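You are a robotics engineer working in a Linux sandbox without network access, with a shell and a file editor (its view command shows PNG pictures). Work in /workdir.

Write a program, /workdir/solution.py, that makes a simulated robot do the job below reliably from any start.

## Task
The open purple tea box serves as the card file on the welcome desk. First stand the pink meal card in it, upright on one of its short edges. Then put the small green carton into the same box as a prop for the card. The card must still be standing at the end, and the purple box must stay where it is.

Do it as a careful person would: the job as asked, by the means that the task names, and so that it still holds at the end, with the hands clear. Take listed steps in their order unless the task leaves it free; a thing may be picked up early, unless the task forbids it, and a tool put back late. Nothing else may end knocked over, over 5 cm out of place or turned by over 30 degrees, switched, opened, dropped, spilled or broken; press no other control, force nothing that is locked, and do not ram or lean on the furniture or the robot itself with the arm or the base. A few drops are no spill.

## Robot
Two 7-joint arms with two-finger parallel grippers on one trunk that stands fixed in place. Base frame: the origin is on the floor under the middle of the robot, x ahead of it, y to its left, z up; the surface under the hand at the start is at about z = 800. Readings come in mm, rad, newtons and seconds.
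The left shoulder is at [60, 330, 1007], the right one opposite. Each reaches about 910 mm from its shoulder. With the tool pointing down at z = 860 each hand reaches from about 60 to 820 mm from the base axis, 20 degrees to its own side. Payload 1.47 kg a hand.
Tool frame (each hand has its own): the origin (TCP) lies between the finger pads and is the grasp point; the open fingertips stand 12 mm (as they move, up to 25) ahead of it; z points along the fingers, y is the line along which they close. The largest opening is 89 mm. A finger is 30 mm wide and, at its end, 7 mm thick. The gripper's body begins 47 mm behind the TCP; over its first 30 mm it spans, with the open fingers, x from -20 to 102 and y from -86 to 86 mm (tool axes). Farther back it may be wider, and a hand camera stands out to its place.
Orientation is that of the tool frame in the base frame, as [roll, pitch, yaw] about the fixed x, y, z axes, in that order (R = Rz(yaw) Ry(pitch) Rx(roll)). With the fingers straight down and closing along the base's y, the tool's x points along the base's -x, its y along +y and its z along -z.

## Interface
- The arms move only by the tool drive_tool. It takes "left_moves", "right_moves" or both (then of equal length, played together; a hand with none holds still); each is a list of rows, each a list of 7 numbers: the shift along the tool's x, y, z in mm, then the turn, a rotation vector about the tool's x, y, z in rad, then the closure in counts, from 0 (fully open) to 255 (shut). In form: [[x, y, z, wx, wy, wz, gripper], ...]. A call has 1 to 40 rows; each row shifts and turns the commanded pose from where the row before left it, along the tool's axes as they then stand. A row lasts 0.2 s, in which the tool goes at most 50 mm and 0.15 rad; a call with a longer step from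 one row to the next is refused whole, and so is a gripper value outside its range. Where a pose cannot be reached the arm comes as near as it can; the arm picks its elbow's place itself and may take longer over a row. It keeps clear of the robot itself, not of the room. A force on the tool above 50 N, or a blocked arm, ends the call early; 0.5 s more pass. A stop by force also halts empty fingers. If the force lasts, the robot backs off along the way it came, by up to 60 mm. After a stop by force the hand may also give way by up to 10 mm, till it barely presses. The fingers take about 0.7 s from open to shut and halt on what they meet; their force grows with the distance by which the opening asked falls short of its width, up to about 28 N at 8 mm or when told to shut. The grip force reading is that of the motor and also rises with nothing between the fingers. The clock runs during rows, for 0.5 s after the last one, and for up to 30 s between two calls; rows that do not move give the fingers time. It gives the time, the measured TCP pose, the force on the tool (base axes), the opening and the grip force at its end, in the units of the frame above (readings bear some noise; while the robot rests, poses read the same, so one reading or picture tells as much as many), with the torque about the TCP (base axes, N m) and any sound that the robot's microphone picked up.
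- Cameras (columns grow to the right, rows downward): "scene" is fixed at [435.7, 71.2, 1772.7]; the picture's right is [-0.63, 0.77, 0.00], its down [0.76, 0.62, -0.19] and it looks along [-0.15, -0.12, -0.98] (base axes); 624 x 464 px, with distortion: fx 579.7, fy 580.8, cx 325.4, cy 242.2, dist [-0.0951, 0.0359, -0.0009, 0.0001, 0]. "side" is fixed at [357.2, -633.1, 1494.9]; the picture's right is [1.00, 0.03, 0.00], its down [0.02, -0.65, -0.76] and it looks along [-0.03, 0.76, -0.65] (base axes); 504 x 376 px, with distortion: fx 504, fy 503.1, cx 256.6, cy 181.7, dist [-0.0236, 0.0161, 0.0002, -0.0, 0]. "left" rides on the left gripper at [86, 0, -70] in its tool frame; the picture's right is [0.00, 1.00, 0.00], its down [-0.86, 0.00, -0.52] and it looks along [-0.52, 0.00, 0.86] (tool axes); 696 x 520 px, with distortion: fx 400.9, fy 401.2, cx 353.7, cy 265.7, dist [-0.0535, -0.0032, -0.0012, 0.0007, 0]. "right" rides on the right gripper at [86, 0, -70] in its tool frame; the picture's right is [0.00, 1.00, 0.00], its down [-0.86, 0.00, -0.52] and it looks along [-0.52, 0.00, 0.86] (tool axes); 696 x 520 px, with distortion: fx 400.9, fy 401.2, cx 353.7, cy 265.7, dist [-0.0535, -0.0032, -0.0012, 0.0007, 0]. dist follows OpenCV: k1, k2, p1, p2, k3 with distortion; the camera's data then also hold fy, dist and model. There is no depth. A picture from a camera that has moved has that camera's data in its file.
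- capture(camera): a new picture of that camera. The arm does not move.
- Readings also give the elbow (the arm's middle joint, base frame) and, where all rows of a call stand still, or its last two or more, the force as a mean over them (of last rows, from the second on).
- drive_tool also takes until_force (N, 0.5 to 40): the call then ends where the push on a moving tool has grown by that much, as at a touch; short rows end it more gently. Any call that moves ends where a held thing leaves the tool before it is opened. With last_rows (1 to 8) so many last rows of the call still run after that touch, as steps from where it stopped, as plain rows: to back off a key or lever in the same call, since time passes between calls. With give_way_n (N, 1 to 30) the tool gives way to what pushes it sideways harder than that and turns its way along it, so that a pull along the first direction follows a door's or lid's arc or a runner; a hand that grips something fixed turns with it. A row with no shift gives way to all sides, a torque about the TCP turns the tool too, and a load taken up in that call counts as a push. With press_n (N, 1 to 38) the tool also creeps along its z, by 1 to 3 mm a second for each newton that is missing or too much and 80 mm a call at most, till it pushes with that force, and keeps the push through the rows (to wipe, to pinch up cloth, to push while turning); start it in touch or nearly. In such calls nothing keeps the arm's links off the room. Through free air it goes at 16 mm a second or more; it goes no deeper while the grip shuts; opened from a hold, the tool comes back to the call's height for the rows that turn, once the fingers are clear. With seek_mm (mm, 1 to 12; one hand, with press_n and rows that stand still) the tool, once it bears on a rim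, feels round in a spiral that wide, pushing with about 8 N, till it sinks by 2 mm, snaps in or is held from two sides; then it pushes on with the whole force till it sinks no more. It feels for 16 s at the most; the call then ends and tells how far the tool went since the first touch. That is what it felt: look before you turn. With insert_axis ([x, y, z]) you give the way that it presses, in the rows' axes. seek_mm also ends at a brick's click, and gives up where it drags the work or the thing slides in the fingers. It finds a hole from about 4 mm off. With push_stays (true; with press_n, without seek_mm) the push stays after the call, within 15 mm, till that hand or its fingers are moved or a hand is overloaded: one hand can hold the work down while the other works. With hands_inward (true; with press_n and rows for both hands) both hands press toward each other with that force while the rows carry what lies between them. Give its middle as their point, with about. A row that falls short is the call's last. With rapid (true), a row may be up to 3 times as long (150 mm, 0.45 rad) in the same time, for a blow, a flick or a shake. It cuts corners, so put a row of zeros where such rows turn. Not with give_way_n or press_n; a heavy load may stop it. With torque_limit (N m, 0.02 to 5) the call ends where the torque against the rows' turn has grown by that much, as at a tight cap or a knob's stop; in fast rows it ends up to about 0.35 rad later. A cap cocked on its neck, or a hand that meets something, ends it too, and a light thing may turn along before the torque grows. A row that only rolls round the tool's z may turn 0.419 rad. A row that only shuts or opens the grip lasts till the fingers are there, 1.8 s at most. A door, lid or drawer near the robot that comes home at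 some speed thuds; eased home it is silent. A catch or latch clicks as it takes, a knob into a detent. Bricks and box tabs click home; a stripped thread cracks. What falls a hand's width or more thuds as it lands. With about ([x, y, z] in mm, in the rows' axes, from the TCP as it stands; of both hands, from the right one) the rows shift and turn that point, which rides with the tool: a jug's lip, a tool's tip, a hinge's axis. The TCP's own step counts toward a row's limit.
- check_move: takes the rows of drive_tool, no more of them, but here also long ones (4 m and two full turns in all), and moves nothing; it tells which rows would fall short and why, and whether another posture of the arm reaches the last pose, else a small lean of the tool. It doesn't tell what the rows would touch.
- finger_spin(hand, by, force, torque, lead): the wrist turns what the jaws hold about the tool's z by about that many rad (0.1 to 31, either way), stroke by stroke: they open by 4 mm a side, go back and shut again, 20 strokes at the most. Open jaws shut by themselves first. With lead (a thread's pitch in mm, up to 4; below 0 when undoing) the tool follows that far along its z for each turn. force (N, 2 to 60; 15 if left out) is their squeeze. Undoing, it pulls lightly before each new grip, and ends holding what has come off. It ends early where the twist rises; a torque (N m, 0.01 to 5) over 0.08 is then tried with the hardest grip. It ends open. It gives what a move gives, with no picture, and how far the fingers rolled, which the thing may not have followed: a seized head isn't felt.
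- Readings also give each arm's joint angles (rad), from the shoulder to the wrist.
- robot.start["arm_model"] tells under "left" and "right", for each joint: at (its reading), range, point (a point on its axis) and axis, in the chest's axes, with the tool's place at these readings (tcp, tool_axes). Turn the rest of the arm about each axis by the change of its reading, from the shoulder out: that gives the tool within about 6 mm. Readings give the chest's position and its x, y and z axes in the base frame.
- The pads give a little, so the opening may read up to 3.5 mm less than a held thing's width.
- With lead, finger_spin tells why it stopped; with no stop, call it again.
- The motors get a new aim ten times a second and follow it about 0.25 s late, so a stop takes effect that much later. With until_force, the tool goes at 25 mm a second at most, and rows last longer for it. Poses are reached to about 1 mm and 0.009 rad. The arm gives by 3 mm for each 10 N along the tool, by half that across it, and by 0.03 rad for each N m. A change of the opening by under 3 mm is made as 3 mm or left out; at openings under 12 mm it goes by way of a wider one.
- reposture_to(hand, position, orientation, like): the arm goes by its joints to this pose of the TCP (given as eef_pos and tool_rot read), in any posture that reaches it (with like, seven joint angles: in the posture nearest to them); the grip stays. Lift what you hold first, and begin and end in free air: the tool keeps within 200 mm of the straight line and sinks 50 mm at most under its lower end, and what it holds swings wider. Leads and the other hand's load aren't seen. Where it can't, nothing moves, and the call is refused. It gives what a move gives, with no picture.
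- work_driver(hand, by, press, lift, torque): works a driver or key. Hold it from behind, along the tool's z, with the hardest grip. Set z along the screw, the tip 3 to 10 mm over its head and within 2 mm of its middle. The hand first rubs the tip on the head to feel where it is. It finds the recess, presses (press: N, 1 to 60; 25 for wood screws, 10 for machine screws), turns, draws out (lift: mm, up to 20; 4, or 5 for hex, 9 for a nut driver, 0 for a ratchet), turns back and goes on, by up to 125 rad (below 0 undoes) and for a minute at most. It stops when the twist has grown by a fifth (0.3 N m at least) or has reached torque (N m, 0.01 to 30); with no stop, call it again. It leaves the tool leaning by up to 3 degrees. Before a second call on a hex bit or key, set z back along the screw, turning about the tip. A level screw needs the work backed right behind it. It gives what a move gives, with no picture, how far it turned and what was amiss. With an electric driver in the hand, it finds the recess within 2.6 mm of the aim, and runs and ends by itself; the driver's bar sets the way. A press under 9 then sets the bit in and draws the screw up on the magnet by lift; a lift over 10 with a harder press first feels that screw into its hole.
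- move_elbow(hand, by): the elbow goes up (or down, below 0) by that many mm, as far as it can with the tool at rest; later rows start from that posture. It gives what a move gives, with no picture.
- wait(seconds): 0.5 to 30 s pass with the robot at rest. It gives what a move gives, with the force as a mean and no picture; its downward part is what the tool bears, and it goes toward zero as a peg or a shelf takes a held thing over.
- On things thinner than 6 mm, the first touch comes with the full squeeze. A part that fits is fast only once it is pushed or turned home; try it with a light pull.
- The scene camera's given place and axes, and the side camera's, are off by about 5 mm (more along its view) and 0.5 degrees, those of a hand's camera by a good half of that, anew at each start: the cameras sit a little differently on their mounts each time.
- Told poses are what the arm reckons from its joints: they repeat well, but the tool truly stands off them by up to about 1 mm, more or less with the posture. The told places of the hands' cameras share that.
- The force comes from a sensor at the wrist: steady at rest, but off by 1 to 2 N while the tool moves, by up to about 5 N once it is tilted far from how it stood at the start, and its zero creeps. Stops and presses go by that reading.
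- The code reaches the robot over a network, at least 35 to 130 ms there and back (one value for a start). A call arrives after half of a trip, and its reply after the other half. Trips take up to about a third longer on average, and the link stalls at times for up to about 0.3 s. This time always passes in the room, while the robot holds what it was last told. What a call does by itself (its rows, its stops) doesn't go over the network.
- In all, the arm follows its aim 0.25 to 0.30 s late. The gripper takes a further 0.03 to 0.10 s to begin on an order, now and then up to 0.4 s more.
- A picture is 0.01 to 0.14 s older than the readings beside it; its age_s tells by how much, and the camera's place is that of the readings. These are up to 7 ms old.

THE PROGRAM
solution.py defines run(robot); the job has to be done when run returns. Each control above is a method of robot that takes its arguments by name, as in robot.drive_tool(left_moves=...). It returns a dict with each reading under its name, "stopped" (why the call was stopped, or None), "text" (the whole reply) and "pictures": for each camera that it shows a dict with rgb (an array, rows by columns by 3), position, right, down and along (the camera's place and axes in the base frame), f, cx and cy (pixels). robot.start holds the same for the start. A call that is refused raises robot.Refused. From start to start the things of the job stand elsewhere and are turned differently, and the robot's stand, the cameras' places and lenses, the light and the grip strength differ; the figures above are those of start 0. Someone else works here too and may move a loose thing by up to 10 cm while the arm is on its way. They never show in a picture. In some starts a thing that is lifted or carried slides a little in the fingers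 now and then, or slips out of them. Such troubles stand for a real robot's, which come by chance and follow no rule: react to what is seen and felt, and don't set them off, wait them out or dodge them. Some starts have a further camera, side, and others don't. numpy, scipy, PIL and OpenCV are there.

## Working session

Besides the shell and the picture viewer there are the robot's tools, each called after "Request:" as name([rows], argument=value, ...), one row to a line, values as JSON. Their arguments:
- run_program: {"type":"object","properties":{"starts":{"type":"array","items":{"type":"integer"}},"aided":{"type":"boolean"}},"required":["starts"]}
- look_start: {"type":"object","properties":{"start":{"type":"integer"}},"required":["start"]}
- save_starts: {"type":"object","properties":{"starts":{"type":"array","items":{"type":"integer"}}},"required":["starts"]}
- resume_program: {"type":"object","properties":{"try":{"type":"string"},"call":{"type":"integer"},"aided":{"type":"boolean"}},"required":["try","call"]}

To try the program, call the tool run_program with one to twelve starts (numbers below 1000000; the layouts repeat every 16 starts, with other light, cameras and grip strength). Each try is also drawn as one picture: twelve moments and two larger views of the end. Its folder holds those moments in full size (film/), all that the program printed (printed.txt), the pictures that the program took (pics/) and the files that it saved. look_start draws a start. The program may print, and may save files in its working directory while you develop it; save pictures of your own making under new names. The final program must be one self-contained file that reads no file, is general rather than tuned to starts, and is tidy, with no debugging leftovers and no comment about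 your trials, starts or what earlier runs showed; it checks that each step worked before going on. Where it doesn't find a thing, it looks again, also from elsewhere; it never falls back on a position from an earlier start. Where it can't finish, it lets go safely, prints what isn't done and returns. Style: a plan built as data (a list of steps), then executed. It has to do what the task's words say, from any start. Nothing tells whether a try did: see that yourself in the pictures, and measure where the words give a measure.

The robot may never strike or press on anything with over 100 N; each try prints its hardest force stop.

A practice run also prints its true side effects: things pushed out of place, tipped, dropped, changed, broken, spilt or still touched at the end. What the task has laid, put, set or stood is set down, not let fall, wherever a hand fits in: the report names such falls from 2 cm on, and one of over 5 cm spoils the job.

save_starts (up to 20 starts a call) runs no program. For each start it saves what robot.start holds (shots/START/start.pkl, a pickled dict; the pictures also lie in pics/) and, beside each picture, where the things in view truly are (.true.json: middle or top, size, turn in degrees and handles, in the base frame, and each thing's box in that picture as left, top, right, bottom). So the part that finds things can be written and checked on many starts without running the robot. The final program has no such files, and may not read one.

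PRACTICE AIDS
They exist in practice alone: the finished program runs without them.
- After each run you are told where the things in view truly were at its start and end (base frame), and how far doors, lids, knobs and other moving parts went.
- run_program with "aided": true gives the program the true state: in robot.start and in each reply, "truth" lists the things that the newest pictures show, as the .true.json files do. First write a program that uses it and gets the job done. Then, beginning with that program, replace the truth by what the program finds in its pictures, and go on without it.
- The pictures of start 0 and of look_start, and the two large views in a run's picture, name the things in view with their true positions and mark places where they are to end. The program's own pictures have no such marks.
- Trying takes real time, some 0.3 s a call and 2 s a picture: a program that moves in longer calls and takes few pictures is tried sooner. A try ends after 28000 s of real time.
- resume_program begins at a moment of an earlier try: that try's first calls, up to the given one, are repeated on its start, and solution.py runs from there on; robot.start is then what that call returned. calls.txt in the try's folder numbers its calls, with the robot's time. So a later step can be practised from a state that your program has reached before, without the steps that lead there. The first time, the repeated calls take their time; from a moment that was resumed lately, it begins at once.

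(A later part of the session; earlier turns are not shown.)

View /workdir/pics/m.png

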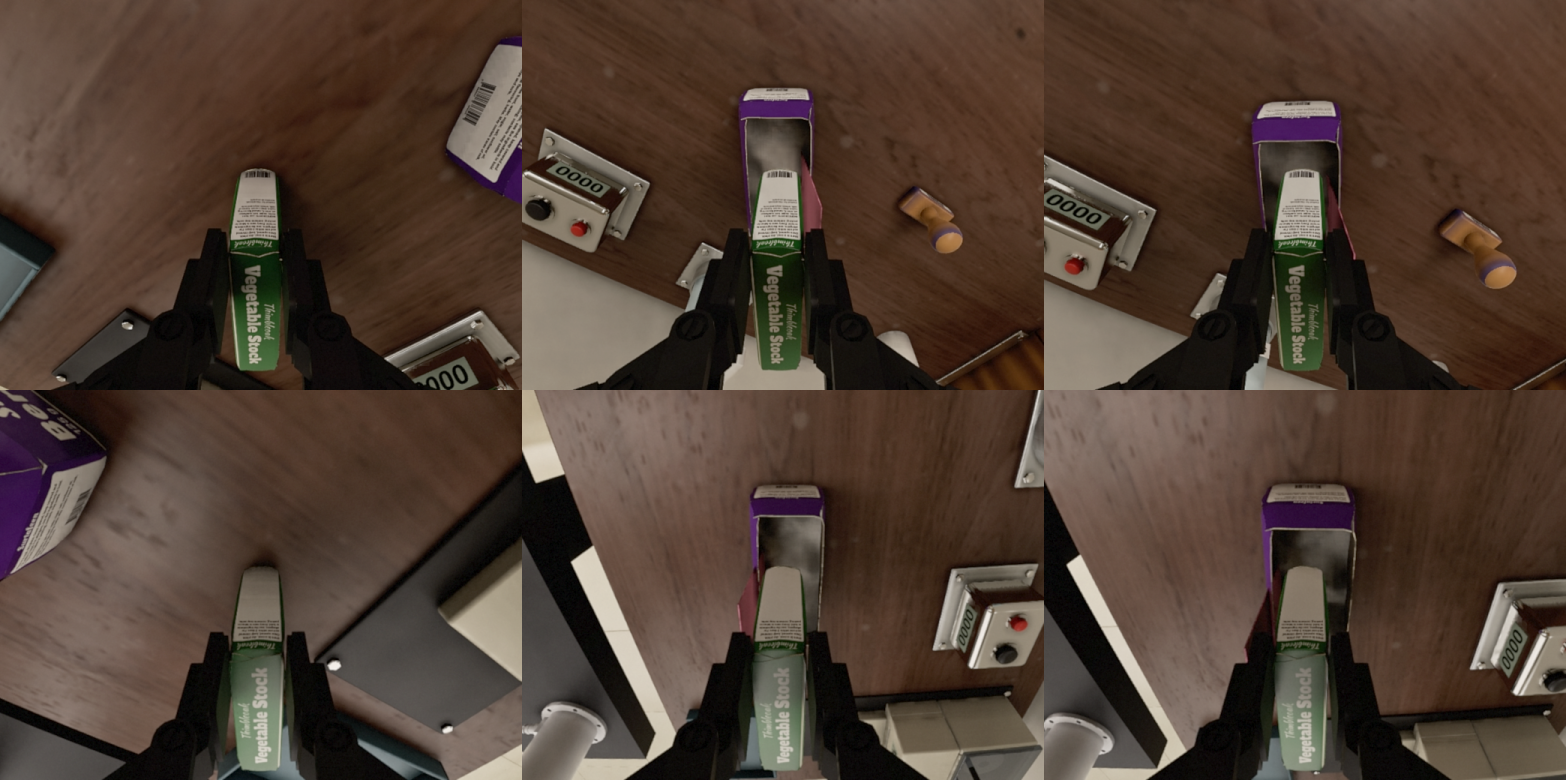

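```bash
cd /workdir && ls && wc -l src/* && cat build.sh && cat src/a_head* src/b_vision*
```

```text
__pycache__
build.sh
cal.pkl
data.py
e1.py
e2.py
e3.py
e4.py
e5.py
e6.py
e7.py
e8.py
geo.py
k1.py
k2.py
kin.py
lg.sh
old_d1.py
p1.py
p2.py
pc.py
pics
runs
shots
solution.py
src
src_v1
start0
t1.py
t2.py
t3.py
truth.py
v0.py
v1.py
v2.py
v3.py
v4.py
v5.py
v6.py
v7.py
xlib.py
  141 src/a_head.py
  330 src/b_vision.py
  215 src/c_hand.py
  254 src/d_plan.py
  435 src/e_job.py
   56 src/f_run.py
   58 src/z_debug.py
 1489 total
#!/bin/sh
cd /workdir
cat src/a_head.py src/b_vision.py src/c_hand.py src/d_plan.py src/e_job.py src/f_run.py > solution.py
[ "$1" = final ] || cat src/z_debug.py >> solution.py
python -m py_compile solution.py && wc -l solution.py
"""Stands the meal card in the tea box and puts the green carton beside it as a prop.

Lengths are in mm, angles in rad, forces in N. Poses are 4 x 4 matrices in the base frame.
"""
import copy
import itertools
from typing import Callable, NamedTuple

import cv2
import numpy as np
from scipy import ndimage
from scipy.optimize import least_squares, minimize
from scipy.spatial.transform import Rotation

X, Y, Z = np.eye(3)
DEGREE = np.pi / 180

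DESK = 800.0
MAX_OPENING = 88.8
EMPTY_HEIGHT, LOADED_HEIGHT = DESK + 205, DESK + 226  # of the TCP, at which a hand passes over everything
HOPELESS = -500.0  # the merit of a way that the arm cannot go


class Thing(NamedTuple):
    name: str
    colour: str
    size: tuple
    outline: tuple  # the size by which it shows, less its rounded edges


CARD = Thing("card", "pink", (127.0, 76.0, 2.0), (127.0, 76.0, 2.0))
BOX = Thing("box", "purple", (140.0, 66.0, 78.0), (132.0, 58.0, 75.0))
CARTON = Thing("carton", "green", (88.0, 24.0, 72.0), (85.0, 21.0, 70.0))

# The box's bright rim, from the box's middle. It lies off centre, since one long wall leans in.
RIM_X, RIM_Y, RIM_Z = (-63.3, 62.0), (-23.5, 27.6), 37.0
EDGE_STEP = 3  # between the points at which edges are looked for

# The room in the box, from the box's middle.
END_WALL, SIDE_WALL, FLOOR, BRIM = 60.5, 27.3, -36.0, 39.0

# The card is taken where it juts out over the desk's edge.
LEDGE = 13.0  # how far its middle stays inside the edge
PICK_ANGLE, PICK_ANGLE_SLACK = 29 * DEGREE, 7 * DEGREE  # of its long axis, which keeps the wrist off the robot
PICK_SLOPE = 12 * DEGREE
CARD_REACH = 124.0  # from the TCP to the held card's foot

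# The card stands toward one end of the box and leans on a long wall; the carton blocks its foot.
CARD_ALONG, CARD_ASIDE, CARD_LEAN = 18.5, 17.0, 6 * DEGREE
CARTON_DEPTH = 12.0  # of the grip, since only the fingers' thin tips fit into the box beside the carton
TIP_DEPTH = 7.5  # how far the fingertips may go under the rim
CARTON_SQUEEZE = (3.0, 0.0, -3.0)  # the openings, less its width, by which the fingers close gently on the carton


class Trouble(Exception):
    """A step did not work out; it may be tried again."""


# ---------------------------------------------------------------- geometry

def pose(position=(0, 0, 0), axes=np.eye(3)):
    matrix = np.eye(4)
    matrix[:3, :3], matrix[:3, 3] = axes, position
    return matrix


def shift(x=0.0, y=0.0, z=0.0):
    return pose((x, y, z))


def turn(axis, angle):
    return pose(axes=Rotation.from_rotvec(axis * angle).as_matrix())


def nudge(six):
    return pose(six[:3], Rotation.from_rotvec(six[3:]).as_matrix())


def inverse(matrix):
    return pose(-matrix[:3, :3].T @ matrix[:3, 3], matrix[:3, :3].T)


def apply(matrix, points):
    return np.asarray(points, float) @ matrix[:3, :3].T + matrix[:3, 3]


def rotation_between(a, b):
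    """The rotation vector, in base axes, that takes pose a's axes to pose b's."""
    return Rotation.from_matrix(b[:3, :3] @ a[:3, :3].T).as_rotvec()


def apart(a, b):
    """Distance and angle between two poses."""
    return np.linalg.norm(a[:3, 3] - b[:3, 3]), np.linalg.norm(rotation_between(a, b))


def close(a, b, distance, angle):
    return np.all(np.less(apart(a, b), (distance, angle)))


def heading(matrix):
    return np.arctan2(matrix[1, 0], matrix[0, 0])


def wrap(angle, period=2 * np.pi):
    return (angle + period / 2) % period - period / 2


def level(position, yaw):
    return pose(position) @ turn(Z, yaw)


def raised(matrix, height):
    return shift(z=max(0.0, height - matrix[2, 3])) @ matrix


def pointing_down(position, yaw):
    """A tool pose with the fingers down; the hand's camera looks toward yaw."""
    return level(position, yaw) @ turn(Y, np.pi)


def part_way(a, b, part, long_way=False):
    rotation = rotation_between(a, b)
    if long_way:
        rotation *= 1 - 2 * np.pi / np.linalg.norm(rotation)
    return pose(a[:3, 3] + part * (b - a)[:3, 3], Rotation.from_rotvec(part * rotation).as_matrix() @ a[:3, :3])


def between(a, b, step, swing, long_way=False):
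    """The poses that lead from a to b in even steps of at most step and swing."""
    distance, angle = apart(a, b)
    count = int(np.ceil(max(distance / step, (2 * np.pi - angle if long_way else angle) / swing, 1)))
    return [part_way(a, b, (index + 1) / count, long_way) for index in range(count)]


def lattice(xs, ys, zs):
    return np.array(list(itertools.product(xs, ys, zs)), float)


def corners(size):
    return lattice(*[(-side / 2, side / 2) for side in size])


# ---------------------------------------------------------------- seeing

def sample(image, pixels):
    """The image's values at these pixels, and zero outside it."""
    flat = np.float32(pixels).reshape(-1, 1, 2)
    parts = np.split(flat, range(30000, len(flat), 30000))
    values = np.concatenate([cv2.remap(image, part, None, cv2.INTER_LINEAR) for part in parts])
    return values.reshape(pixels.shape[:-1] + image.shape[2:])


def square(side):
    return np.ones((side, side), np.uint8)


class View:
    """A picture with its camera, and masks of the colours that matter in it."""

    def __init__(self, picture, error=np.eye(4)):
        axes = np.column_stack([picture[name] for name in ("right", "down", "along")])
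        self.camera = pose(picture["position"], axes) @ error
        self.focal = np.array([picture["f"], picture.get("fy", picture["f"])])
        self.middle = np.array([picture["cx"], picture["cy"]])
        self.dist = np.array(picture.get("dist", np.zeros(5)), float)
        self.rgb = cv2.GaussianBlur(np.float32(picture["rgb"]), (0, 0), 0.7)
        self.smooth = cv2.GaussianBlur(np.log(self.rgb.mean(axis=-1) + 6), (0, 0), 2.5)
        logs = np.log(cv2.GaussianBlur(self.rgb, (0, 0), 0.8) + 6)
        red, blue, light = logs[..., 0] - logs[..., 1], logs[..., 2] - logs[..., 1], logs.mean(axis=-1)
        pink = (red > 0.22) & (blue > -0.06) & (red + blue > 0.3) & (blue < 0.7 * red) & (light > 3.3)
        self.colours = {
            "pink": cv2.morphologyEx(np.uint8(pink), cv2.MORPH_OPEN, square(5)),
            "purple": np.uint8((red > 0.25) & (blue > 0.3) & (blue > 0.7 * red)),
            "green": np.uint8((red < -0.06) & (blue < -0.12) & (red + blue < -0.3) & (light > 2.6)),
            "wood": self.desk_colour(red + 1j * blue, light),
        }

    def desk_colour(self, tint, light):
        """A mask of what has the tint and lightness that prevail on the desk."""
        spots = self.project(lattice(np.arange(300, 700, 10), np.arange(-400, 400, 10), [DESK]))
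        usual = sample(np.dstack([tint.real, tint.imag, light]), spots)
        usual = usual[(usual[:, 0] > 0.15) & (usual[:, 1] < -0.1)]
        if len(usual) < 30:
            return np.zeros(light.shape, np.uint8)
        red, blue, usual_light = np.median(usual, axis=0)
        ratio = tint / (red + 1j * blue)
        like = (ratio.real > 0.62) & (ratio.real < 1.6) & (np.abs(ratio.imag) < 0.18)
        return cv2.medianBlur(np.uint8(like & (np.abs(light - usual_light + 0.1) < 0.7)), 5)

    def corrected(self, error):
        twin = copy.copy(self)
        twin.camera = self.camera @ error
        return twin

    def project(self, points, error=np.eye(4)):
        local = apply(inverse(self.camera @ error), points)
        x, y = np.moveaxis(local[..., :2] / np.maximum(local[..., 2:], 1e-3), -1, 0)
        k1, k2, p1, p2, k3 = self.dist
        r2 = np.minimum(x * x + y * y, 2.0)
        gain = 1 + r2 * (k1 + r2 * (k2 + r2 * k3))
        bent = np.stack([x * gain + 2 * p1 * x * y + p2 * (r2 + 2 * x * x),
                         y * gain + 2 * p2 * x * y + p1 * (r2 + 2 * y * y)], axis=-1)
        return np.clip(bent * self.focal + self.middle, -5000, 5000)

    def on_level(self, pixels, height):
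        """Where the rays through these pixels meet a level plane."""
        bent = ((np.asarray(pixels, float) - self.middle) / self.focal).reshape(-1, 1, 2)
        straight = cv2.undistortPoints(bent, np.eye(3), self.dist).reshape(-1, 2)
        rays = np.c_[straight, np.ones(len(straight))] @ self.camera[:3, :3].T
        return self.camera[:3, 3] + rays * (height - self.camera[2, 3]) / np.minimum(rays[:, 2:], -1e-3)

    def shows(self, colour, points):
        return sample(self.colours[colour], self.project(points)) > 0


def outline(thing, eye):
    """Points on the edges that bound a thing as seen from eye, and their edges' directions.

    The carton's ends bear white labels, so the edges of an end that is in view are left out.
    """
    half, found = np.array(thing.outline) / 2, []
    for along, a, b in ((0, 1, 2), (1, 0, 2), (2, 0, 1)):
        for side_a, side_b in itertools.product((-1, 1), repeat=2):
            sees_a, sees_b = side_a * eye[a] > half[a], side_b * eye[b] > half[b]
            if sees_a != sees_b and not (thing is CARTON and a == 0 and sees_a):
                for run in np.arange(4 - half[along], half[along] - 3.9, EDGE_STEP):
                    point = np.zeros(3)
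                    point[[along, a, b]] = run, side_a * half[a], side_b * half[b]
                    found.append((point, np.eye(3)[along]))
    return np.array(found).transpose(1, 0, 2)


def rim():
    """Points on the box's rim, and its directions there."""
    sides = lattice(np.arange(-54, 55, EDGE_STEP), RIM_Y, [RIM_Z])
    ends = lattice(RIM_X, np.arange(-16, 21, EDGE_STEP), [RIM_Z])
    return np.r_[sides, ends], np.array([X] * len(sides) + [Y] * len(ends))


def match_edges(view, thing, place, reach):
    """Looks across a thing's edges, up to reach pixels off, for where the picture has them.

    The box shows by its rim, a thin bright line; the others by where their colour ends.
    Gives the edge points that were found, their directions, and the normals and pixels in the picture.
    """
    points, directions = rim() if thing is BOX else outline(thing, apply(inverse(place), view.camera[:3, 3]))
    spots = view.project(apply(place, points))
    tangents = view.project(apply(place, points + directions)) - spots
    normals = tangents[:, ::-1] * (1, -1) / (np.linalg.norm(tangents, axis=1, keepdims=True) + 1e-9)
    normals *= np.sign(np.sum((spots - spots.mean(axis=0)) * normals, axis=1))[:, None]
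    lines = spots[:, None] + np.arange(-reach - 5, reach + 5.1, 0.5)[:, None] * normals[:, None]

    def ahead(values, pixels):
        return np.roll(values, -int(2 * pixels), axis=1)
    rgb = sample(view.rgb, lines)
    inside = sample(np.ones_like(view.colours["wood"]), lines) > 0
    if thing is BOX:
        light = np.log(rgb.mean(axis=-1) + 6)
        strength = (light - np.maximum(ahead(light, 3.5), ahead(light, -3.5))) / 0.1
    else:
        own = sample(view.colours[thing.colour], lines) > 0
        change = np.linalg.norm(ahead(rgb, 1) - ahead(rgb, -1), axis=-1)
        strength = change / 8 * ((ahead(own, -3) | ahead(own, -5)) & ~ahead(own, 4))
    strength = strength * (ahead(inside, 4) & ahead(inside, -4))
    rows, best = np.arange(len(lines)), 10 + np.argmax(strength[:, 10:-10], axis=1)
    before, peak, after = (strength[rows, best + step] for step in (-1, 0, 1))
    part = np.clip((after - before) / np.maximum(4 * peak - 2 * before - 2 * after, 1e-6), -0.5, 0.5)
    pixels = lines[rows, best] + 0.5 * part[:, None] * normals
    found = (peak > 1) & (peak >= before) & (peak >= after)
    return points[found], directions[found], normals[found], pixels[found]


class Fit(NamedTuple):
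    place: np.ndarray
    camera_error: np.ndarray
    support: np.ndarray  # mm of well-matched edge, by view and by the thing's axis that it runs along

    @property
    def sound(self):
        """Every view backs the fit, and edges of two directions pin it down."""
        return self.support.sum(axis=1).min() >= 60 and np.sort(self.support.sum(axis=0))[1] >= 9


def fit(views, thing, place, freedom=None, camera_freedom=np.zeros(6), reaches=(14, 8, 5, 3)):
    """Fits a thing's pose to its edges and, where that is left free, the views' common camera error.

    A freedom holds the expected errors of a pose along and about its own axes.
    Without one the thing may slide and turn on the desk.
    """
    up = np.abs(place[2, :3]).round()
    spread = np.r_[np.r_[10 * (1 - up), 0.15 * up] if freedom is None else freedom, camera_freedom]
    free = spread > 0

    def unpack(guess):
        twelve = np.zeros(12)
        twelve[free] = guess * spread[free]
        return place @ nudge(twelve[:6]), nudge(twelve[6:])

    def misses(guess):
        trial, error = unpack(guess)
        return [np.sum((view.project(apply(trial, points), error) - pixels) * normals, axis=1)
                for view, (points, _, normals, pixels) in zip(views, matches)]

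    def costs(guess):
        miss = np.concatenate(misses(guess)) / slack
        return np.r_[0.5 * slack * np.sign(miss) * np.sqrt(np.log1p(miss ** 2)), guess]

    guess = np.zeros(free.sum())
    for reach in reaches:
        trial, error = unpack(guess)
        matches = [match_edges(view.corrected(error), thing, trial, reach) for view in views]
        slack = max(reach / 4, 0.7 if thing is CARD else 2.0)
        guess = least_squares(costs, guess, max_nfev=20).x
    support = [EDGE_STEP * match[1][np.abs(miss) < 1 + 0.7 * slack].sum(axis=0)
               for match, miss in zip(matches, misses(guess))]
    return Fit(*unpack(guess), np.array(support))


def best_fit(fits):
    """The pose of the best backed of some fits, or None if none is sound."""
    sound = [one for one in fits if one.sound]
    return max(sound, key=lambda one: one.support.sum()).place if sound else None


def patch(view, thing):
    """The hull of the largest patch of a thing's colour over the desk, or None."""
    own = view.colours[thing.colour]
    gap = int(10 * view.focal[0] / (view.camera[2, 3] - DESK)) | 1
    count, labels = cv2.connectedComponents(cv2.morphologyEx(own, cv2.MORPH_CLOSE, square(gap)))
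    areas = np.bincount(labels[own > 0], minlength=count)
    for label in np.argsort(-areas)[:4]:
        if areas[label] > 40:
            hull = cv2.convexHull(cv2.findNonZero(np.uint8(labels == label))).reshape(-1, 2)
            spots = view.on_level(hull, DESK + thing.size[2] / 2)[:, :2]
            x, y = spots.mean(axis=0)
            if 200 < x < 800 and abs(y) < 600 and max(cv2.minAreaRect(np.float32(spots))[1]) > 45:
                return np.float32(hull)
    return None


def whereabouts(view, thing):
    """Roughly where a thing is, by its colour alone, or None."""
    hull = patch(view, thing)
    if hull is None:
        return None
    return view.on_level(cv2.minAreaRect(hull)[0], DESK + thing.size[2] / 2)[0]


def likeness(view, hull, thing, place):
    """How well a thing at this place would cover a patch: their overlap over their union."""
    points = corners(thing.outline)
    if thing is BOX:
        facing = apply(inverse(place), view.camera[:3, 3])[:2] / points[:, :2]
        points = points[(facing >= min(1, facing.max())).any(axis=1)]
    shape = cv2.convexHull(np.float32(view.project(apply(place, points))))
    common = cv2.intersectConvexConvex(shape, hull)[0]
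    return common / (cv2.contourArea(shape) + cv2.contourArea(hull) - common + 1e-6)


def find_resting(views, thing):
    """The pose of a thing that rests on the desk, found with no first guess, or None."""
    hulls = [patch(view, thing) for view in views]
    if any(hull is None for hull in hulls):
        return None
    middle = np.mean([whereabouts(view, thing) for view in views], axis=0)
    faces = [np.eye(4)] + [turn(X, np.pi / 2), turn(Y, np.pi / 2)] * (thing is CARTON)
    guesses = []
    for face, yaw in itertools.product(faces, np.arange(6) * np.pi / 6):
        def resting(change):
            height = DESK + np.abs(face[2, :3]) @ thing.size / 2
            return level((*middle[:2] + 20 * change[:2], height), yaw + 0.3 * change[2]) @ face

        def unlikeness(change):
            return -np.mean([likeness(view, hull, thing, resting(change)) for view, hull in zip(views, hulls)])
        best = minimize(unlikeness, np.zeros(3), method="Nelder-Mead",
                        options={"initial_simplex": np.eye(4, 3), "xatol": 0.03, "fatol": 0.003})
        guesses.append((best.fun, resting(best.x)))
    place = min(guesses, key=lambda guess: guess[0])[1]
    starts = lattice((0,), (0, -6, 6), (0, -0.15, 0.15, -0.3, 0.3)) if thing is BOX else [(0, 0, 0)]
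    return best_fit(fit(views, thing, place @ level((x, y, 0), swing)) for x, y, swing in starts)


def right_way_round(view, box):
    """Of the two box poses that share a rim, the one whose leaning wall shows from straight above."""
    other = box @ shift(sum(RIM_X), sum(RIM_Y)) @ turn(Z, np.pi)
    strip = lattice(np.arange(-40, 41, 4), RIM_Y[0] - np.arange(1.5, 6), [RIM_Z])
    return max((box, other), key=lambda place: view.shows("purple", apply(place, strip)).mean())


def find_standing_card(views, guesses):
    """The pose of a card that stands in the box near one of some guesses, or None."""
    def shows(card):
        upper_part = lattice(np.sign(card[2, 0]) * np.arange(20, 60, 3), np.arange(-33, 34, 3), [0])
        return max(view.shows("pink", apply(card, upper_part)).mean() for view in views) > 0.5
    fits = (fit(views, CARD, guess, (3, 6, 6, 0.08, 0.1, 0.03), reaches=(25, 14, 7, 3)) for guess in guesses)
    return best_fit(one for one in fits if shows(one.place))


def find_desk_edge(view):
    """The desk's front edge as a pose, x pointing across the desk, from a view toward the robot; or None."""
    xs, ys = np.arange(150, 450, 0.5), view.camera[1, 3] + np.arange(-200, 201, 4)
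    grid = lattice(xs, ys, [DESK]).reshape(len(xs), len(ys), 3)
    pixels = view.project(grid)
    wood, rgb = sample(view.colours["wood"], pixels) > 0, sample(view.rgb, pixels)
    found = []
    for column, y in enumerate(ys):
        runs = np.flatnonzero(np.convolve(wood[:, column], np.ones(30), "valid") == 30)
        if len(runs) and runs[0] > 12 and rgb[runs[0] - 12, column].any():
            near = np.arange(runs[0] - 8, runs[0] + 7)
            change = np.linalg.norm(rgb[near + 1, column] - rgb[near - 1, column], axis=-1)
            if change.max() > 10:
                found.append((y, xs[near[np.argmax(change)]]))
    if len(found) < 20:
        return None
    y, x = np.array(found).T
    lines = [(slope, offset) for slope in np.arange(-0.1, 0.101, 0.01) for offset in np.unique((x - slope * y).round())]
    agree = max((np.abs(x - slope * y - offset) < 2 for slope, offset in lines), key=np.sum)
    if agree.sum() < 20:
        return None
    slope, offset = np.polyfit(y[agree], x[agree], 1)
    return level((offset, 0, DESK), -np.arctan(slope))


def swivel(angle, forward=0.0, down=0.0):
    """How a held thing has slipped between the pads, in the tool's frame."""
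    pads = shift(z=15)
    return shift(forward, 0, down) @ pads @ turn(Y, angle) @ inverse(pads)


def card_slip(view, tool):
    """How the held card has swivelled, or None if it is not there.

    Its own hand's camera sees it edge on, as a thin line that ends at the corner of its foot.
    """
    magenta = view.rgb @ np.float32((1, -2, 1))
    around_corner = lattice([CARD.size[1] / 2], np.arange(-4.5, 4.6, 0.5), CARD_REACH + np.arange(-19.5, 20))
    scores = {}
    for angle in np.arange(-25, 25, 0.25) * DEGREE:
        values = sample(magenta, view.project(apply(tool @ swivel(angle), around_corner))).reshape(-1, 40)
        line = values[4:-4] - (values[:-8] + values[8:]) / 2
        scores[angle] = (line[:, :20].mean(axis=1) - line[:, 20:].mean(axis=1)).max()
    angle = max(scores, key=scores.get)
    return swivel(angle) if scores[angle] > 6 else None


class Skin:
    """The look of the held carton's top and near end, by which it is followed between the fingers."""

    def __init__(self, view, tool, length, height):
        top, end = fingertip(0) - CARTON_DEPTH + 1, 15 - 1.5
        across = np.arange(-7, 7.1, 1)
        self.faces = [lattice(np.arange(end - 3, end - length + 10, -1), across, [top]),
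                      lattice([end], across, np.arange(top + 3, top + height - 6, 1))]
        self.height, self.looks = height, self.read(view, tool, np.eye(4))

    def read(self, view, tool, slip):
        looks = [sample(view.smooth, view.project(apply(tool @ slip, face))) for face in self.faces]
        return [(look - look.mean()) / (np.linalg.norm(look - look.mean()) + 1e-6) for look in looks]

    def slip(self, view, tool):
        """How the carton has slipped since it was gripped, or None if it is not there."""
        def unlikeness(change):
            looks = self.read(view, tool, swivel(change[0] * DEGREE, *change[1:]))
            return -np.mean([now @ before for now, before in zip(looks, self.looks)])
        guess = np.zeros(3)
        if unlikeness(guess) > -0.8:
            guess = min(lattice(np.arange(-20, 21, 2), np.arange(-6, 7, 3), np.arange(-2, 11, 2)), key=unlikeness)
        best = minimize(unlikeness, guess, method="Nelder-Mead",
                        options={"initial_simplex": guess + np.eye(4, 3), "xatol": 0.1, "fatol": 0.002})
        return swivel(best.x[0] * DEGREE, *best.x[1:]) if best.fun < -0.6 else None
```

```bash
cd /workdir && cat src/c_hand.py src/d_plan.py
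```

```text
# ---------------------------------------------------------------- moving

def fingertip(opening):
    """How far the fingertips stand ahead of the TCP."""
    return 25.4 - 13 * (max(opening - 20, 0) / 69) ** 2


def hand_points(opening):
    """Points on the fingers, their knuckles, the palm and the camera, in the tool's frame."""
    def pair(half):
        return -half, half
    tip = fingertip(opening)
    return np.r_[lattice((-15, 0, 15), pair(opening / 2 + 7), [tip]),
                 lattice((-15, 0, 15), pair(opening / 2 + 14), (tip - 10, tip - 25)),
                 lattice((-15, 0, 15), pair(opening / 2 + 28), [-28]),
                 lattice((-20, 0, 20), np.linspace(*pair(opening / 2 + 42), 9), [-47]),
                 lattice(pair(42), (-35, 0, 35), [-70]),
                 lattice((70, 86, 102), (-18, 0, 18), (-47, -80))]


class Link:
    """Calls the robot and keeps its newest readings."""

    def __init__(self, robot):
        self.robot, self.readings = robot, robot.start

    def call(self, control, **arguments):
        try:
            reply = getattr(self.robot, control)(**arguments)
        except self.robot.Refused as refusal:
            raise Trouble(f"{control} was refused: {refusal}") from None
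        if "left_eef_pos" in reply:
            self.readings = reply
        return reply


class Hand:
    """One arm with its gripper and camera."""

    def __init__(self, link, name):
        self.link, self.name = link, name
        self.side = 1 if name == "left" else -1
        start = link.robot.start
        model = start["arm_model"][name]
        chest = pose(start["chest position"], np.array(start["chest axes"]).T)
        self.model_joints, self.joint_range = np.array(model["at"]), np.array(model["range"])
        self.joint_axes = np.array(model["axis"]) @ chest[:3, :3].T
        self.joint_axes /= np.linalg.norm(self.joint_axes, axis=1, keepdims=True)
        self.joint_points = apply(chest, model["point"])
        self.model_tool = chest @ pose(model["tcp"], np.array(model["tool_axes"]).T)
        self.asked_pose, self.asked_opening = self.pose, MAX_OPENING
        self.camera_error = np.eye(4)
        self.load = None

    def reading(self, name):
        return np.array(self.link.readings[f"{self.name}_{name}"], float)

    @property
    def pose(self):
        return pose(self.reading("eef_pos"), Rotation.from_euler("xyz", self.reading("tool_rot")).as_matrix())

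    @property
    def yaw(self):
        return heading(self.pose) + np.pi

    @property
    def pinches(self):
        """Whether something keeps the fingers from closing as far as asked."""
        return self.reading("width") > self.asked_opening + 1

    @property
    def clear_height(self):
        return EMPTY_HEIGHT if self.load is None else LOADED_HEIGHT

    def distance(self, point):
        """How far a point lies from the shoulder, seen from above."""
        return np.linalg.norm((point - self.joint_points[1])[:2])

    def forward(self, joints):
        """The tool's pose and each joint's point and axis at these joint angles."""
        turns = Rotation.from_rotvec(self.joint_axes * (joints - self.model_joints)[:, None]).as_matrix()
        chain, points, axes = np.eye(4), [], []
        for point, axis, rotation in zip(self.joint_points, self.joint_axes, turns):
            points.append(chain[:3, :3] @ point + chain[:3, 3])
            axes.append(chain[:3, :3] @ axis)
            chain = chain @ pose(point - rotation @ point, rotation)
        return chain @ self.model_tool, np.array(points), np.array(axes)

    def rehearse(self, path, joints=None):
        """Follows a path in thought, by the least joint motion, as the arm does.

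        Gives the last joint angles and the ease of the path in rad: the least room to a joint's
        limit or to a stretched arm. It is below zero where the elbow sinks or a pose is missed.
        """
        def least_motion(columns):
            return columns.T @ np.linalg.solve(columns @ columns.T + 1e-3 * np.eye(6), miss)
        joints = self.reading("joint angles") if joints is None else joints
        low, high = self.joint_range.T
        ease = []
        for goal in path:
            free = np.ones(7, bool)
            for _ in range(12):
                tool, points, axes = self.forward(joints)
                miss = np.r_[(goal[:3, 3] - tool[:3, 3]) / 300, rotation_between(tool, goal)]
                if np.linalg.norm(miss) < 3e-3:
                    break
                jacobian = np.vstack([np.cross(axes, tool[:3, 3] - points).T / 300, axes.T])
                wanted = joints + least_motion(jacobian)
                free &= (low < wanted) & (wanted < high)
                change = least_motion(jacobian * free)
                joints = joints + change * min(1, 0.3 / np.abs(change).max())
            else:
                return joints, -9.0
            room = min(*(joints - low), *(high - joints), joints[3] - 0.45) if free.all() else 0.0
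            ease.append(min(max(room, 0.0), (points[3, 2] - points[1, 2] - 40) / 200))
        return joints, min(ease[min(2, len(ease) - 1):])

    def route(self, goal, start=None, joints=None, step=40.0):
        """The path to a goal with its end joints and ease. High up, the wrist may roll the long way round."""
        def option(long_way):
            path = between(start, goal, step, 0.13, long_way)
            return path, *self.rehearse(path, joints)
        start = self.pose if start is None else start
        short = option(False)
        rotation = rotation_between(start, goal)
        high_up = min(start[2, 3], goal[2, 3]) > EMPTY_HEIGHT - 10
        if short[2] < 0.1 and high_up and abs(rotation[2]) > 0.05 + np.linalg.norm(rotation[:2]):
            return max(short, option(True), key=lambda one: one[2])
        return short

    def ease(self, *goals):
        """The least ease on the way to the first of some poses, by way of the clear height, and through the rest."""
        start, joints, least = raised(self.pose, self.clear_height), None, np.inf
        for goal in (raised(goals[0], self.clear_height), *goals):
            _, joints, ease = self.route(goal, start, joints)
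            start, least = goal, min(least, ease)
            if least < 0:
                break
        return least

    def rows(self, path):
        closure = 255 * (1 - self.asked_opening / MAX_OPENING)
        steps = [inverse(a) @ b for a, b in zip([self.asked_pose, *path], path)]
        return [[*map(float, step[:3, 3]), *map(float, rotation_between(np.eye(4), step)),
                 float(np.clip(closure, 0, 255))] for step in steps]

    def reaches(self, path):
        """Asks the robot whether it can follow a path without meeting itself."""
        thinned = path[::-int(np.ceil(len(path) / 40))][::-1]
        reply = self.link.call("check_move", **{f"{self.name}_moves": self.rows(thinned)})
        return "fall short" not in reply["text"]

    def drive(self, path, **options):
        """Plays a path; gives the reason why it was stopped, or None.

        Rows count from the pose last asked for, which is reckoned here and drawn toward the readings.
        """
        rows, stopped = self.rows(path), None
        while rows and not stopped:
            stopped = self.link.call("drive_tool", **{f"{self.name}_moves": rows[:40]}, **options)["stopped"]
            rows = rows[40:]
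        astray = stopped or not close(self.pose, path[-1], 2.5, 0.02)
        self.asked_pose = self.pose if astray else part_way(path[-1], self.pose, 0.25)
        if self.load is not None and not self.pinches:
            lost, self.load = self.load, None
            raise Trouble(f"the {lost.name} has slipped out of the {self.name} hand")
        return stopped

    def move(self, goal, step=40.0):
        """Moves through free air and makes sure that the hand arrives."""
        path, _, ease = self.route(goal, step=step)
        if ease < 0 or not self.reaches(path):
            raise Trouble(f"the {self.name} hand cannot get to {goal[:3, 3].round()}")
        stopped = self.drive(path)
        if not stopped and not close(self.pose, goal, 2.5, 0.02):
            stopped = self.drive(between(self.pose, goal, 10, 0.05))
        if stopped or not close(self.pose, goal, 6, 0.05):
            raise Trouble(f"the {self.name} hand did not arrive: {stopped or 'it fell short'}")

    def feel(self, goal, force, step=3.0):
        """Moves gently toward a goal; tells whether something was touched on the way."""
        return bool(self.drive(between(self.pose, goal, step, 0.02), until_force=force))

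    def grip(self, opening):
        self.asked_opening = opening
        self.drive([self.asked_pose] * 2)

    def take(self, thing, *openings):
        """Closes the fingers on a thing, by way of these openings."""
        before = self.asked_opening
        for opening in openings:
            self.grip(opening)
        if not self.pinches or self.reading("width") > self.asked_opening + 6:
            self.grip(before)
            raise Trouble(f"the fingers did not get hold of the {thing.name}")
        self.load = thing

    def release(self, opening):
        self.load = None
        self.grip(opening)

    def rise(self, height=None, step=25.0):
        goal = raised(self.pose, height or self.clear_height)
        if apart(self.pose, goal)[0] > 4:
            self.move(goal, step)

    def travel(self, goal, opening=MAX_OPENING):
        """Goes to a pose by way of the clear height, where an empty hand takes on the opening."""
        self.rise()
        if self.load is None:
            self.asked_opening = opening
        if goal[2, 3] < self.clear_height - 4:
            self.move(raised(goal, self.clear_height))
        self.move(goal)


# ---------------------------------------------------------------- choosing

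class Room:
    """The free room over the desk: what some view sees through, less the things that count as solid."""

    CELL = 6.0
    CORNER = np.array([180.0, -480.0, DESK + 3])
    SHAPE = (112, 161, 40)

    def __init__(self, views, edge, places, solids):
        cells = self.CORNER + self.CELL * np.indices(self.SHAPE).reshape(3, -1).T
        blocked = np.ones(len(cells), bool)
        for view in views:
            explained = view.colours["wood"].copy()
            for thing, place in places.items():
                shape = view.project(apply(place, corners(np.add(thing.size, 14))))
                cv2.fillConvexPoly(explained, cv2.convexHull(np.int32(shape)), 1)
            eye, doubtful = view.camera[:3, 3], cells[blocked]
            on_desk = eye + (doubtful - eye) * (eye[2] - DESK) / np.maximum(eye[2] - doubtful[:, 2:], 1)
            past_edge = (apply(inverse(edge), on_desk)[:, 0] < 10) & (doubtful[:, 2] < eye[2] - 60)
            blocked[blocked] = ~past_edge & (sample(explained, view.project(doubtful)) == 0)
        blocked &= apply(inverse(edge), cells)[:, 0] > 10
        blocked = ndimage.binary_opening(blocked.reshape(self.SHAPE), np.ones((2, 2, 1)))
        self.gaps = self.CELL * ndimage.distance_transform_edt(~blocked)
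        for thing in set(solids) & set(places):
            outside = np.abs(apply(inverse(places[thing]), cells)) - np.array(thing.size) / 2
            distance = np.linalg.norm(np.maximum(outside, 0), axis=1) + np.minimum(outside.max(axis=1), 0)
            self.gaps = np.minimum(self.gaps, distance.reshape(self.SHAPE))

    def gap(self, points):
        """The room that is left around some points: the least over the last but one axis."""
        cells = np.moveaxis((points - self.CORNER) / self.CELL, -1, 0)
        return ndimage.map_coordinates(self.gaps, cells, order=1, mode="nearest").min(axis=-1)


def crowding(gap):
    """A cost that sets in where a gap falls under 24 mm."""
    return (np.maximum(24 - gap, 0) / 5) ** 2


class Slide(NamedTuple):
    """The fingertips press on the card and take it along."""
    hand: Hand
    opening: float
    start: np.ndarray  # the tool's pose
    way: np.ndarray
    swing: float
    cost: float

    @property
    def end(self):
        """The tool's last pose. It goes a little farther than the card, which lags."""
        return pose(self.start[:3, 3] + 1.05 * self.way) @ turn(Z, 1.12 * self.swing) @ pose(axes=self.start[:3, :3])


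class SlidePlanner:
    """Finds the slides that bring the card to the desk's edge, turned for one hand to take it."""

    FACE = lattice(np.linspace(-63.5, 63.5, 9), np.linspace(-38, 38, 5), [2])

    def __init__(self, room, edge, hands, taker):
        self.room, self.edge, self.hands, self.taker = room, edge, hands, taker
        self.stages = apply(edge, lattice((75, 100, 130), taker.side * np.arange(10, 230, 35), [1]))
        self.ledges = apply(edge, lattice([LEDGE], taker.side * np.arange(60, 170, 25), [1]))
        self.points = {opening: hand_points(opening) for opening in (25.0, MAX_OPENING)}
        self.known = {}

    def swing(self, card):
        """The turn that the card still lacks."""
        return wrap(heading(self.edge) + self.taker.side * PICK_ANGLE - heading(card), np.pi)

    def ready(self, card):
        inside, along, _ = apply(inverse(self.edge), card[:3, 3])
        return abs(self.swing(card)) < PICK_ANGLE_SLACK and inside < LEDGE + 4 and 45 < self.taker.side * along < 175

    def slide(self, hand, card, yaw, goal, swing):
        """A slide with its cost. Turning takes the open fingers, set along the card; shifting takes narrow ones."""
        opening, offset = (MAX_OPENING, 0) if swing else (25.0, 13)
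        start = pointing_down(card[:3, 3] + offset * self.edge[:3, 0] + (1 + fingertip(opening)) * Z, yaw)
        way, parts = goal - card[:3, 3], np.linspace(0, 1, 9)[:, None]

        def swept(points):
            flat = (points[:, :2] - card[:2, 3]) @ (1, 1j) * np.exp(1j * swing * parts)
            return np.dstack([flat.real, flat.imag, points[:, 2] + 0 * parts]) + card[:3, 3] * (1, 1, 0) + \
                parts[..., None] * way
        body = swept(apply(start, self.points[opening]))
        on_desk = apply(inverse(self.edge), body[:, :6])[..., 0].min(axis=1) + 22
        gaps = np.min([self.room.gap(body), self.room.gap(swept(apply(card, self.FACE))) + 10, on_desk], axis=0)
        cost = 1 + (hand is not self.taker) + np.linalg.norm(way) / 150 + crowding(gaps).max() + crowding(gaps).mean()
        return Slide(hand, opening, start, way, swing, cost)

    def slides(self, card, goal, last):
        """The ways of taking the card to a goal: by a shift alone, or by a turn, which needs some shift to work."""
        swing, length = self.swing(card), np.linalg.norm(goal - card[:3, 3])
        for hand in self.hands:
            if max(hand.distance(card[:3, 3]), hand.distance(goal)) > 640:
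                continue
            if length > 3:
                for yaw in hand.side * np.arange(0, 181, 45) * DEGREE:
                    yield self.slide(hand, card, yaw, goal, 0.0)
            if not last and abs(swing) > PICK_ANGLE_SLACK / 2:
                for turned, half_turns in itertools.product((swing, swing - np.sign(swing) * np.pi), range(-3, 3)):
                    yaw = heading(card) + (half_turns + 0.5) * np.pi
                    natural = all(-0.3 < hand.side * angle < 3.3 for angle in (yaw, yaw + 1.12 * turned))
                    if natural and abs(turned) < 2.0 and length > 45 * abs(turned):
                        yield self.slide(hand, card, yaw, goal, turned)

    def options(self, card, allowed=3):
        """First slides with the cost of the whole way to the edge, the cheapest first."""
        key = (allowed, *card[:2, 3].round(), round(self.swing(card), 2))
            options = []
            if abs(self.swing(card)) < PICK_ANGLE_SLACK - 1 * DEGREE:
                for goal in self.ledges:
                    lifting = self.room.gap(apply(level(goal + 45 * self.edge[:3, 0], heading(card)), self.FACE))
                    options += [(one.cost + crowding(lifting + 10), one) for one in self.slides(card, goal, True)]
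            if allowed > 1 and min([cost for cost, _ in options], default=np.inf) > 3:
                for goal in self.stages:
                    for one in self.slides(card, goal, False):
                        rest = self.options(level(goal, heading(card) + one.swing), allowed - 1)
                        options += [(one.cost + cost, one) for cost, _ in rest[:1]]
            self.known[key] = sorted(options, key=lambda option: option[0])

    def cost(self, card):
        return 0 if self.ready(card) else min([cost for cost, _ in self.options(card)], default=99)


def card_grip(card, hand, slope=PICK_SLOPE):
    """The tool's pose that holds a lying card by its near end, lifted by a slope while its far edge stays down."""
    if card[0, 0] < 0:
        card = card @ turn(Z, np.pi)
    tool = pose((-CARD_REACH, 0, 0), np.column_stack([hand.side * Y, hand.side * Z, X]))
    return card @ shift(CARD.size[0] / 2) @ turn(Y, slope) @ tool


def card_seat(slot, lean, yaw):
    """The tool's pose as it stands the card in the box. The slot is the box's pose with x toward the card's end."""
    foot = slot @ shift(CARD_ALONG, lean * CARD_ASIDE, FLOOR) @ turn(X, -lean * CARD_LEAN)
    return foot @ pointing_down((0, 0, CARD_REACH), yaw)


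def card_entry(slot, lean, yaw):
    """The tool's pose with the card's foot over the middle of the box's mouth."""
    return slot @ shift(-10, -lean * CARD_ASIDE, BRIM - FLOOR + 24) @ inverse(slot) @ card_seat(slot, lean, yaw)


def stands(card):
    return card is not None and abs(card[2, 0]) > 0.6


def stance(box, card):
    """A standing card's foot and its upward direction, in the box's frame."""
    local = inverse(box) @ card
    up = local[:3, 0] * np.sign(local[2, 0])
    return local[:3, 3] - up * CARD.size[0] / 2, up


def standing_cards(box):
    """Poses in which a card may stand in the box, leaning on a long wall."""
    for along, aside, lean in lattice((-18, 0, 18), (-24, -12, 0, 10, 19), (1, -1)):
        slope = np.arctan2(SIDE_WALL - 1 - aside, BRIM - FLOOR)
        yield box @ shift(along, lean * aside, FLOOR) @ turn(X, -lean * slope) @ \
            pose((0, 0, CARD.size[0] / 2), np.column_stack([Z, X, Y]))


def lies_flat(carton):
    return abs(carton[2, 1]) > 0.5


def carton_height(carton):
    """The height of the carton as it stands, on a long or a short narrow face."""
    return CARTON.size[0 if abs(carton[2, 0]) > 0.5 else 2]


def carton_length(height):
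    return CARTON.size[0] + CARTON.size[2] - height


def carton_grip(foot, height):
    """The tool's pose that holds a standing carton by the top of one end. The foot is the pose under that end."""
    return foot @ pointing_down((15, 0, height - CARTON_DEPTH + fingertip(0)), 0)


def carton_grips(carton):
    """The grips on the two ends of a carton that stands on the desk."""
    height, across = carton_height(carton), heading(carton @ turn(Z, np.pi / 2))
    return [carton_grip(level((*carton[:2, 3], DESK), across + quarter) @ shift(-carton_length(height) / 2), height)
            for quarter in (np.pi / 2, -np.pi / 2)]


def carton_seat(slot, height, along=-57.0, aside=0.0):
    """The tool's pose as it stands the carton in the box; it holds the end that is away from the card."""
    return carton_grip(slot @ shift(along, aside, FLOOR), height)


def comfort(hand, room, opening, *poses):
    """How well a hand would get through some poses, by its joints and by the room around it at the last."""
    ease, gap = hand.ease(*poses), room.gap(apply(poses[-1], hand_points(opening)))
    return 30 * min(ease, 0.25) - crowding(gap) / 3 if ease >= 0 else HOPELESS


class CartonRoute(NamedTuple):
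    merit: float
    hand: Hand
    end: int  # which of the carton's two grips
    direct: bool  # if not, the hand only brings the carton nearer for the other one


def carton_route(hands, room, carton, slot):
    """The best way of fetching the carton to the box."""
    seat, routes = carton_seat(slot, carton_height(carton)), []
    placing = {hand: comfort(hand, room, 29, raised(seat, LOADED_HEIGHT), seat) for hand in hands}
    relay = max(placing.values()) - 20
    for hand, (end, grip) in itertools.product(hands, enumerate(carton_grips(carton))):
        taking = comfort(hand, room, 40, raised(grip, LOADED_HEIGHT), grip) - hand.distance(grip[:3, 3]) / 500
        routes.append(CartonRoute(taking + max(placing[hand], relay), hand, end, placing[hand] > relay))
    return max(routes, key=lambda route: route.merit)


def slanted_grips(carton):
    """The grips across either end of a carton that lies flat, each with the foot that it is to stand on.

    The tool slants, so that a quarter turn about its closing line leaves it slanting the other way.
    """
    length, thickness, width = CARTON.size
    tips = shift(26 - length / 2, 0, 13.5) @ turn(Y, -np.pi / 4)
    grip = tips @ pointing_down((0, 0, fingertip(width)), np.pi)
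    foot = shift(length / 2, 0, thickness / 2) @ turn(Y, -np.pi / 2)
    middles = [level((*carton[:2, 3], DESK), heading(carton) + half_turn) for half_turn in (0, np.pi)]
    return [(middle @ grip, middle @ foot) for middle in middles]


def free_spot(hand, hands, room, edge, hold):
    """The tool's pose that sets down what it holds on a free spot of the desk, in reach of both hands.

    The hold is the tool's pose as seen from the foot of what it holds.
    """
    around = lattice((-50, 0, 50), (-50, 0, 50), (10, 60))
    body = hand_points(MAX_OPENING)
    options = []
    for spot in apply(edge, lattice(np.arange(80, 261, 30), np.arange(-240, 241, 30), [0])):
        far = max(one.distance(spot) for one in hands)
        cost = crowding(room.gap(spot + around)) + max(far - 560, 0) / 20 + hand.distance(spot) / 500
        for yaw in np.arange(8) * np.pi / 4:
            tool = level(spot, yaw) @ hold
            swing = apart(hand.pose, tool)[1]
            options.append((cost + crowding(room.gap(apply(tool, body))) + swing / 10, tool))
    for _, tool in sorted(options, key=lambda option: option[0])[:60]:
        if hand.ease(tool) > 0.15:
            return tool
    raise Trouble("there is no free spot on the desk")
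```

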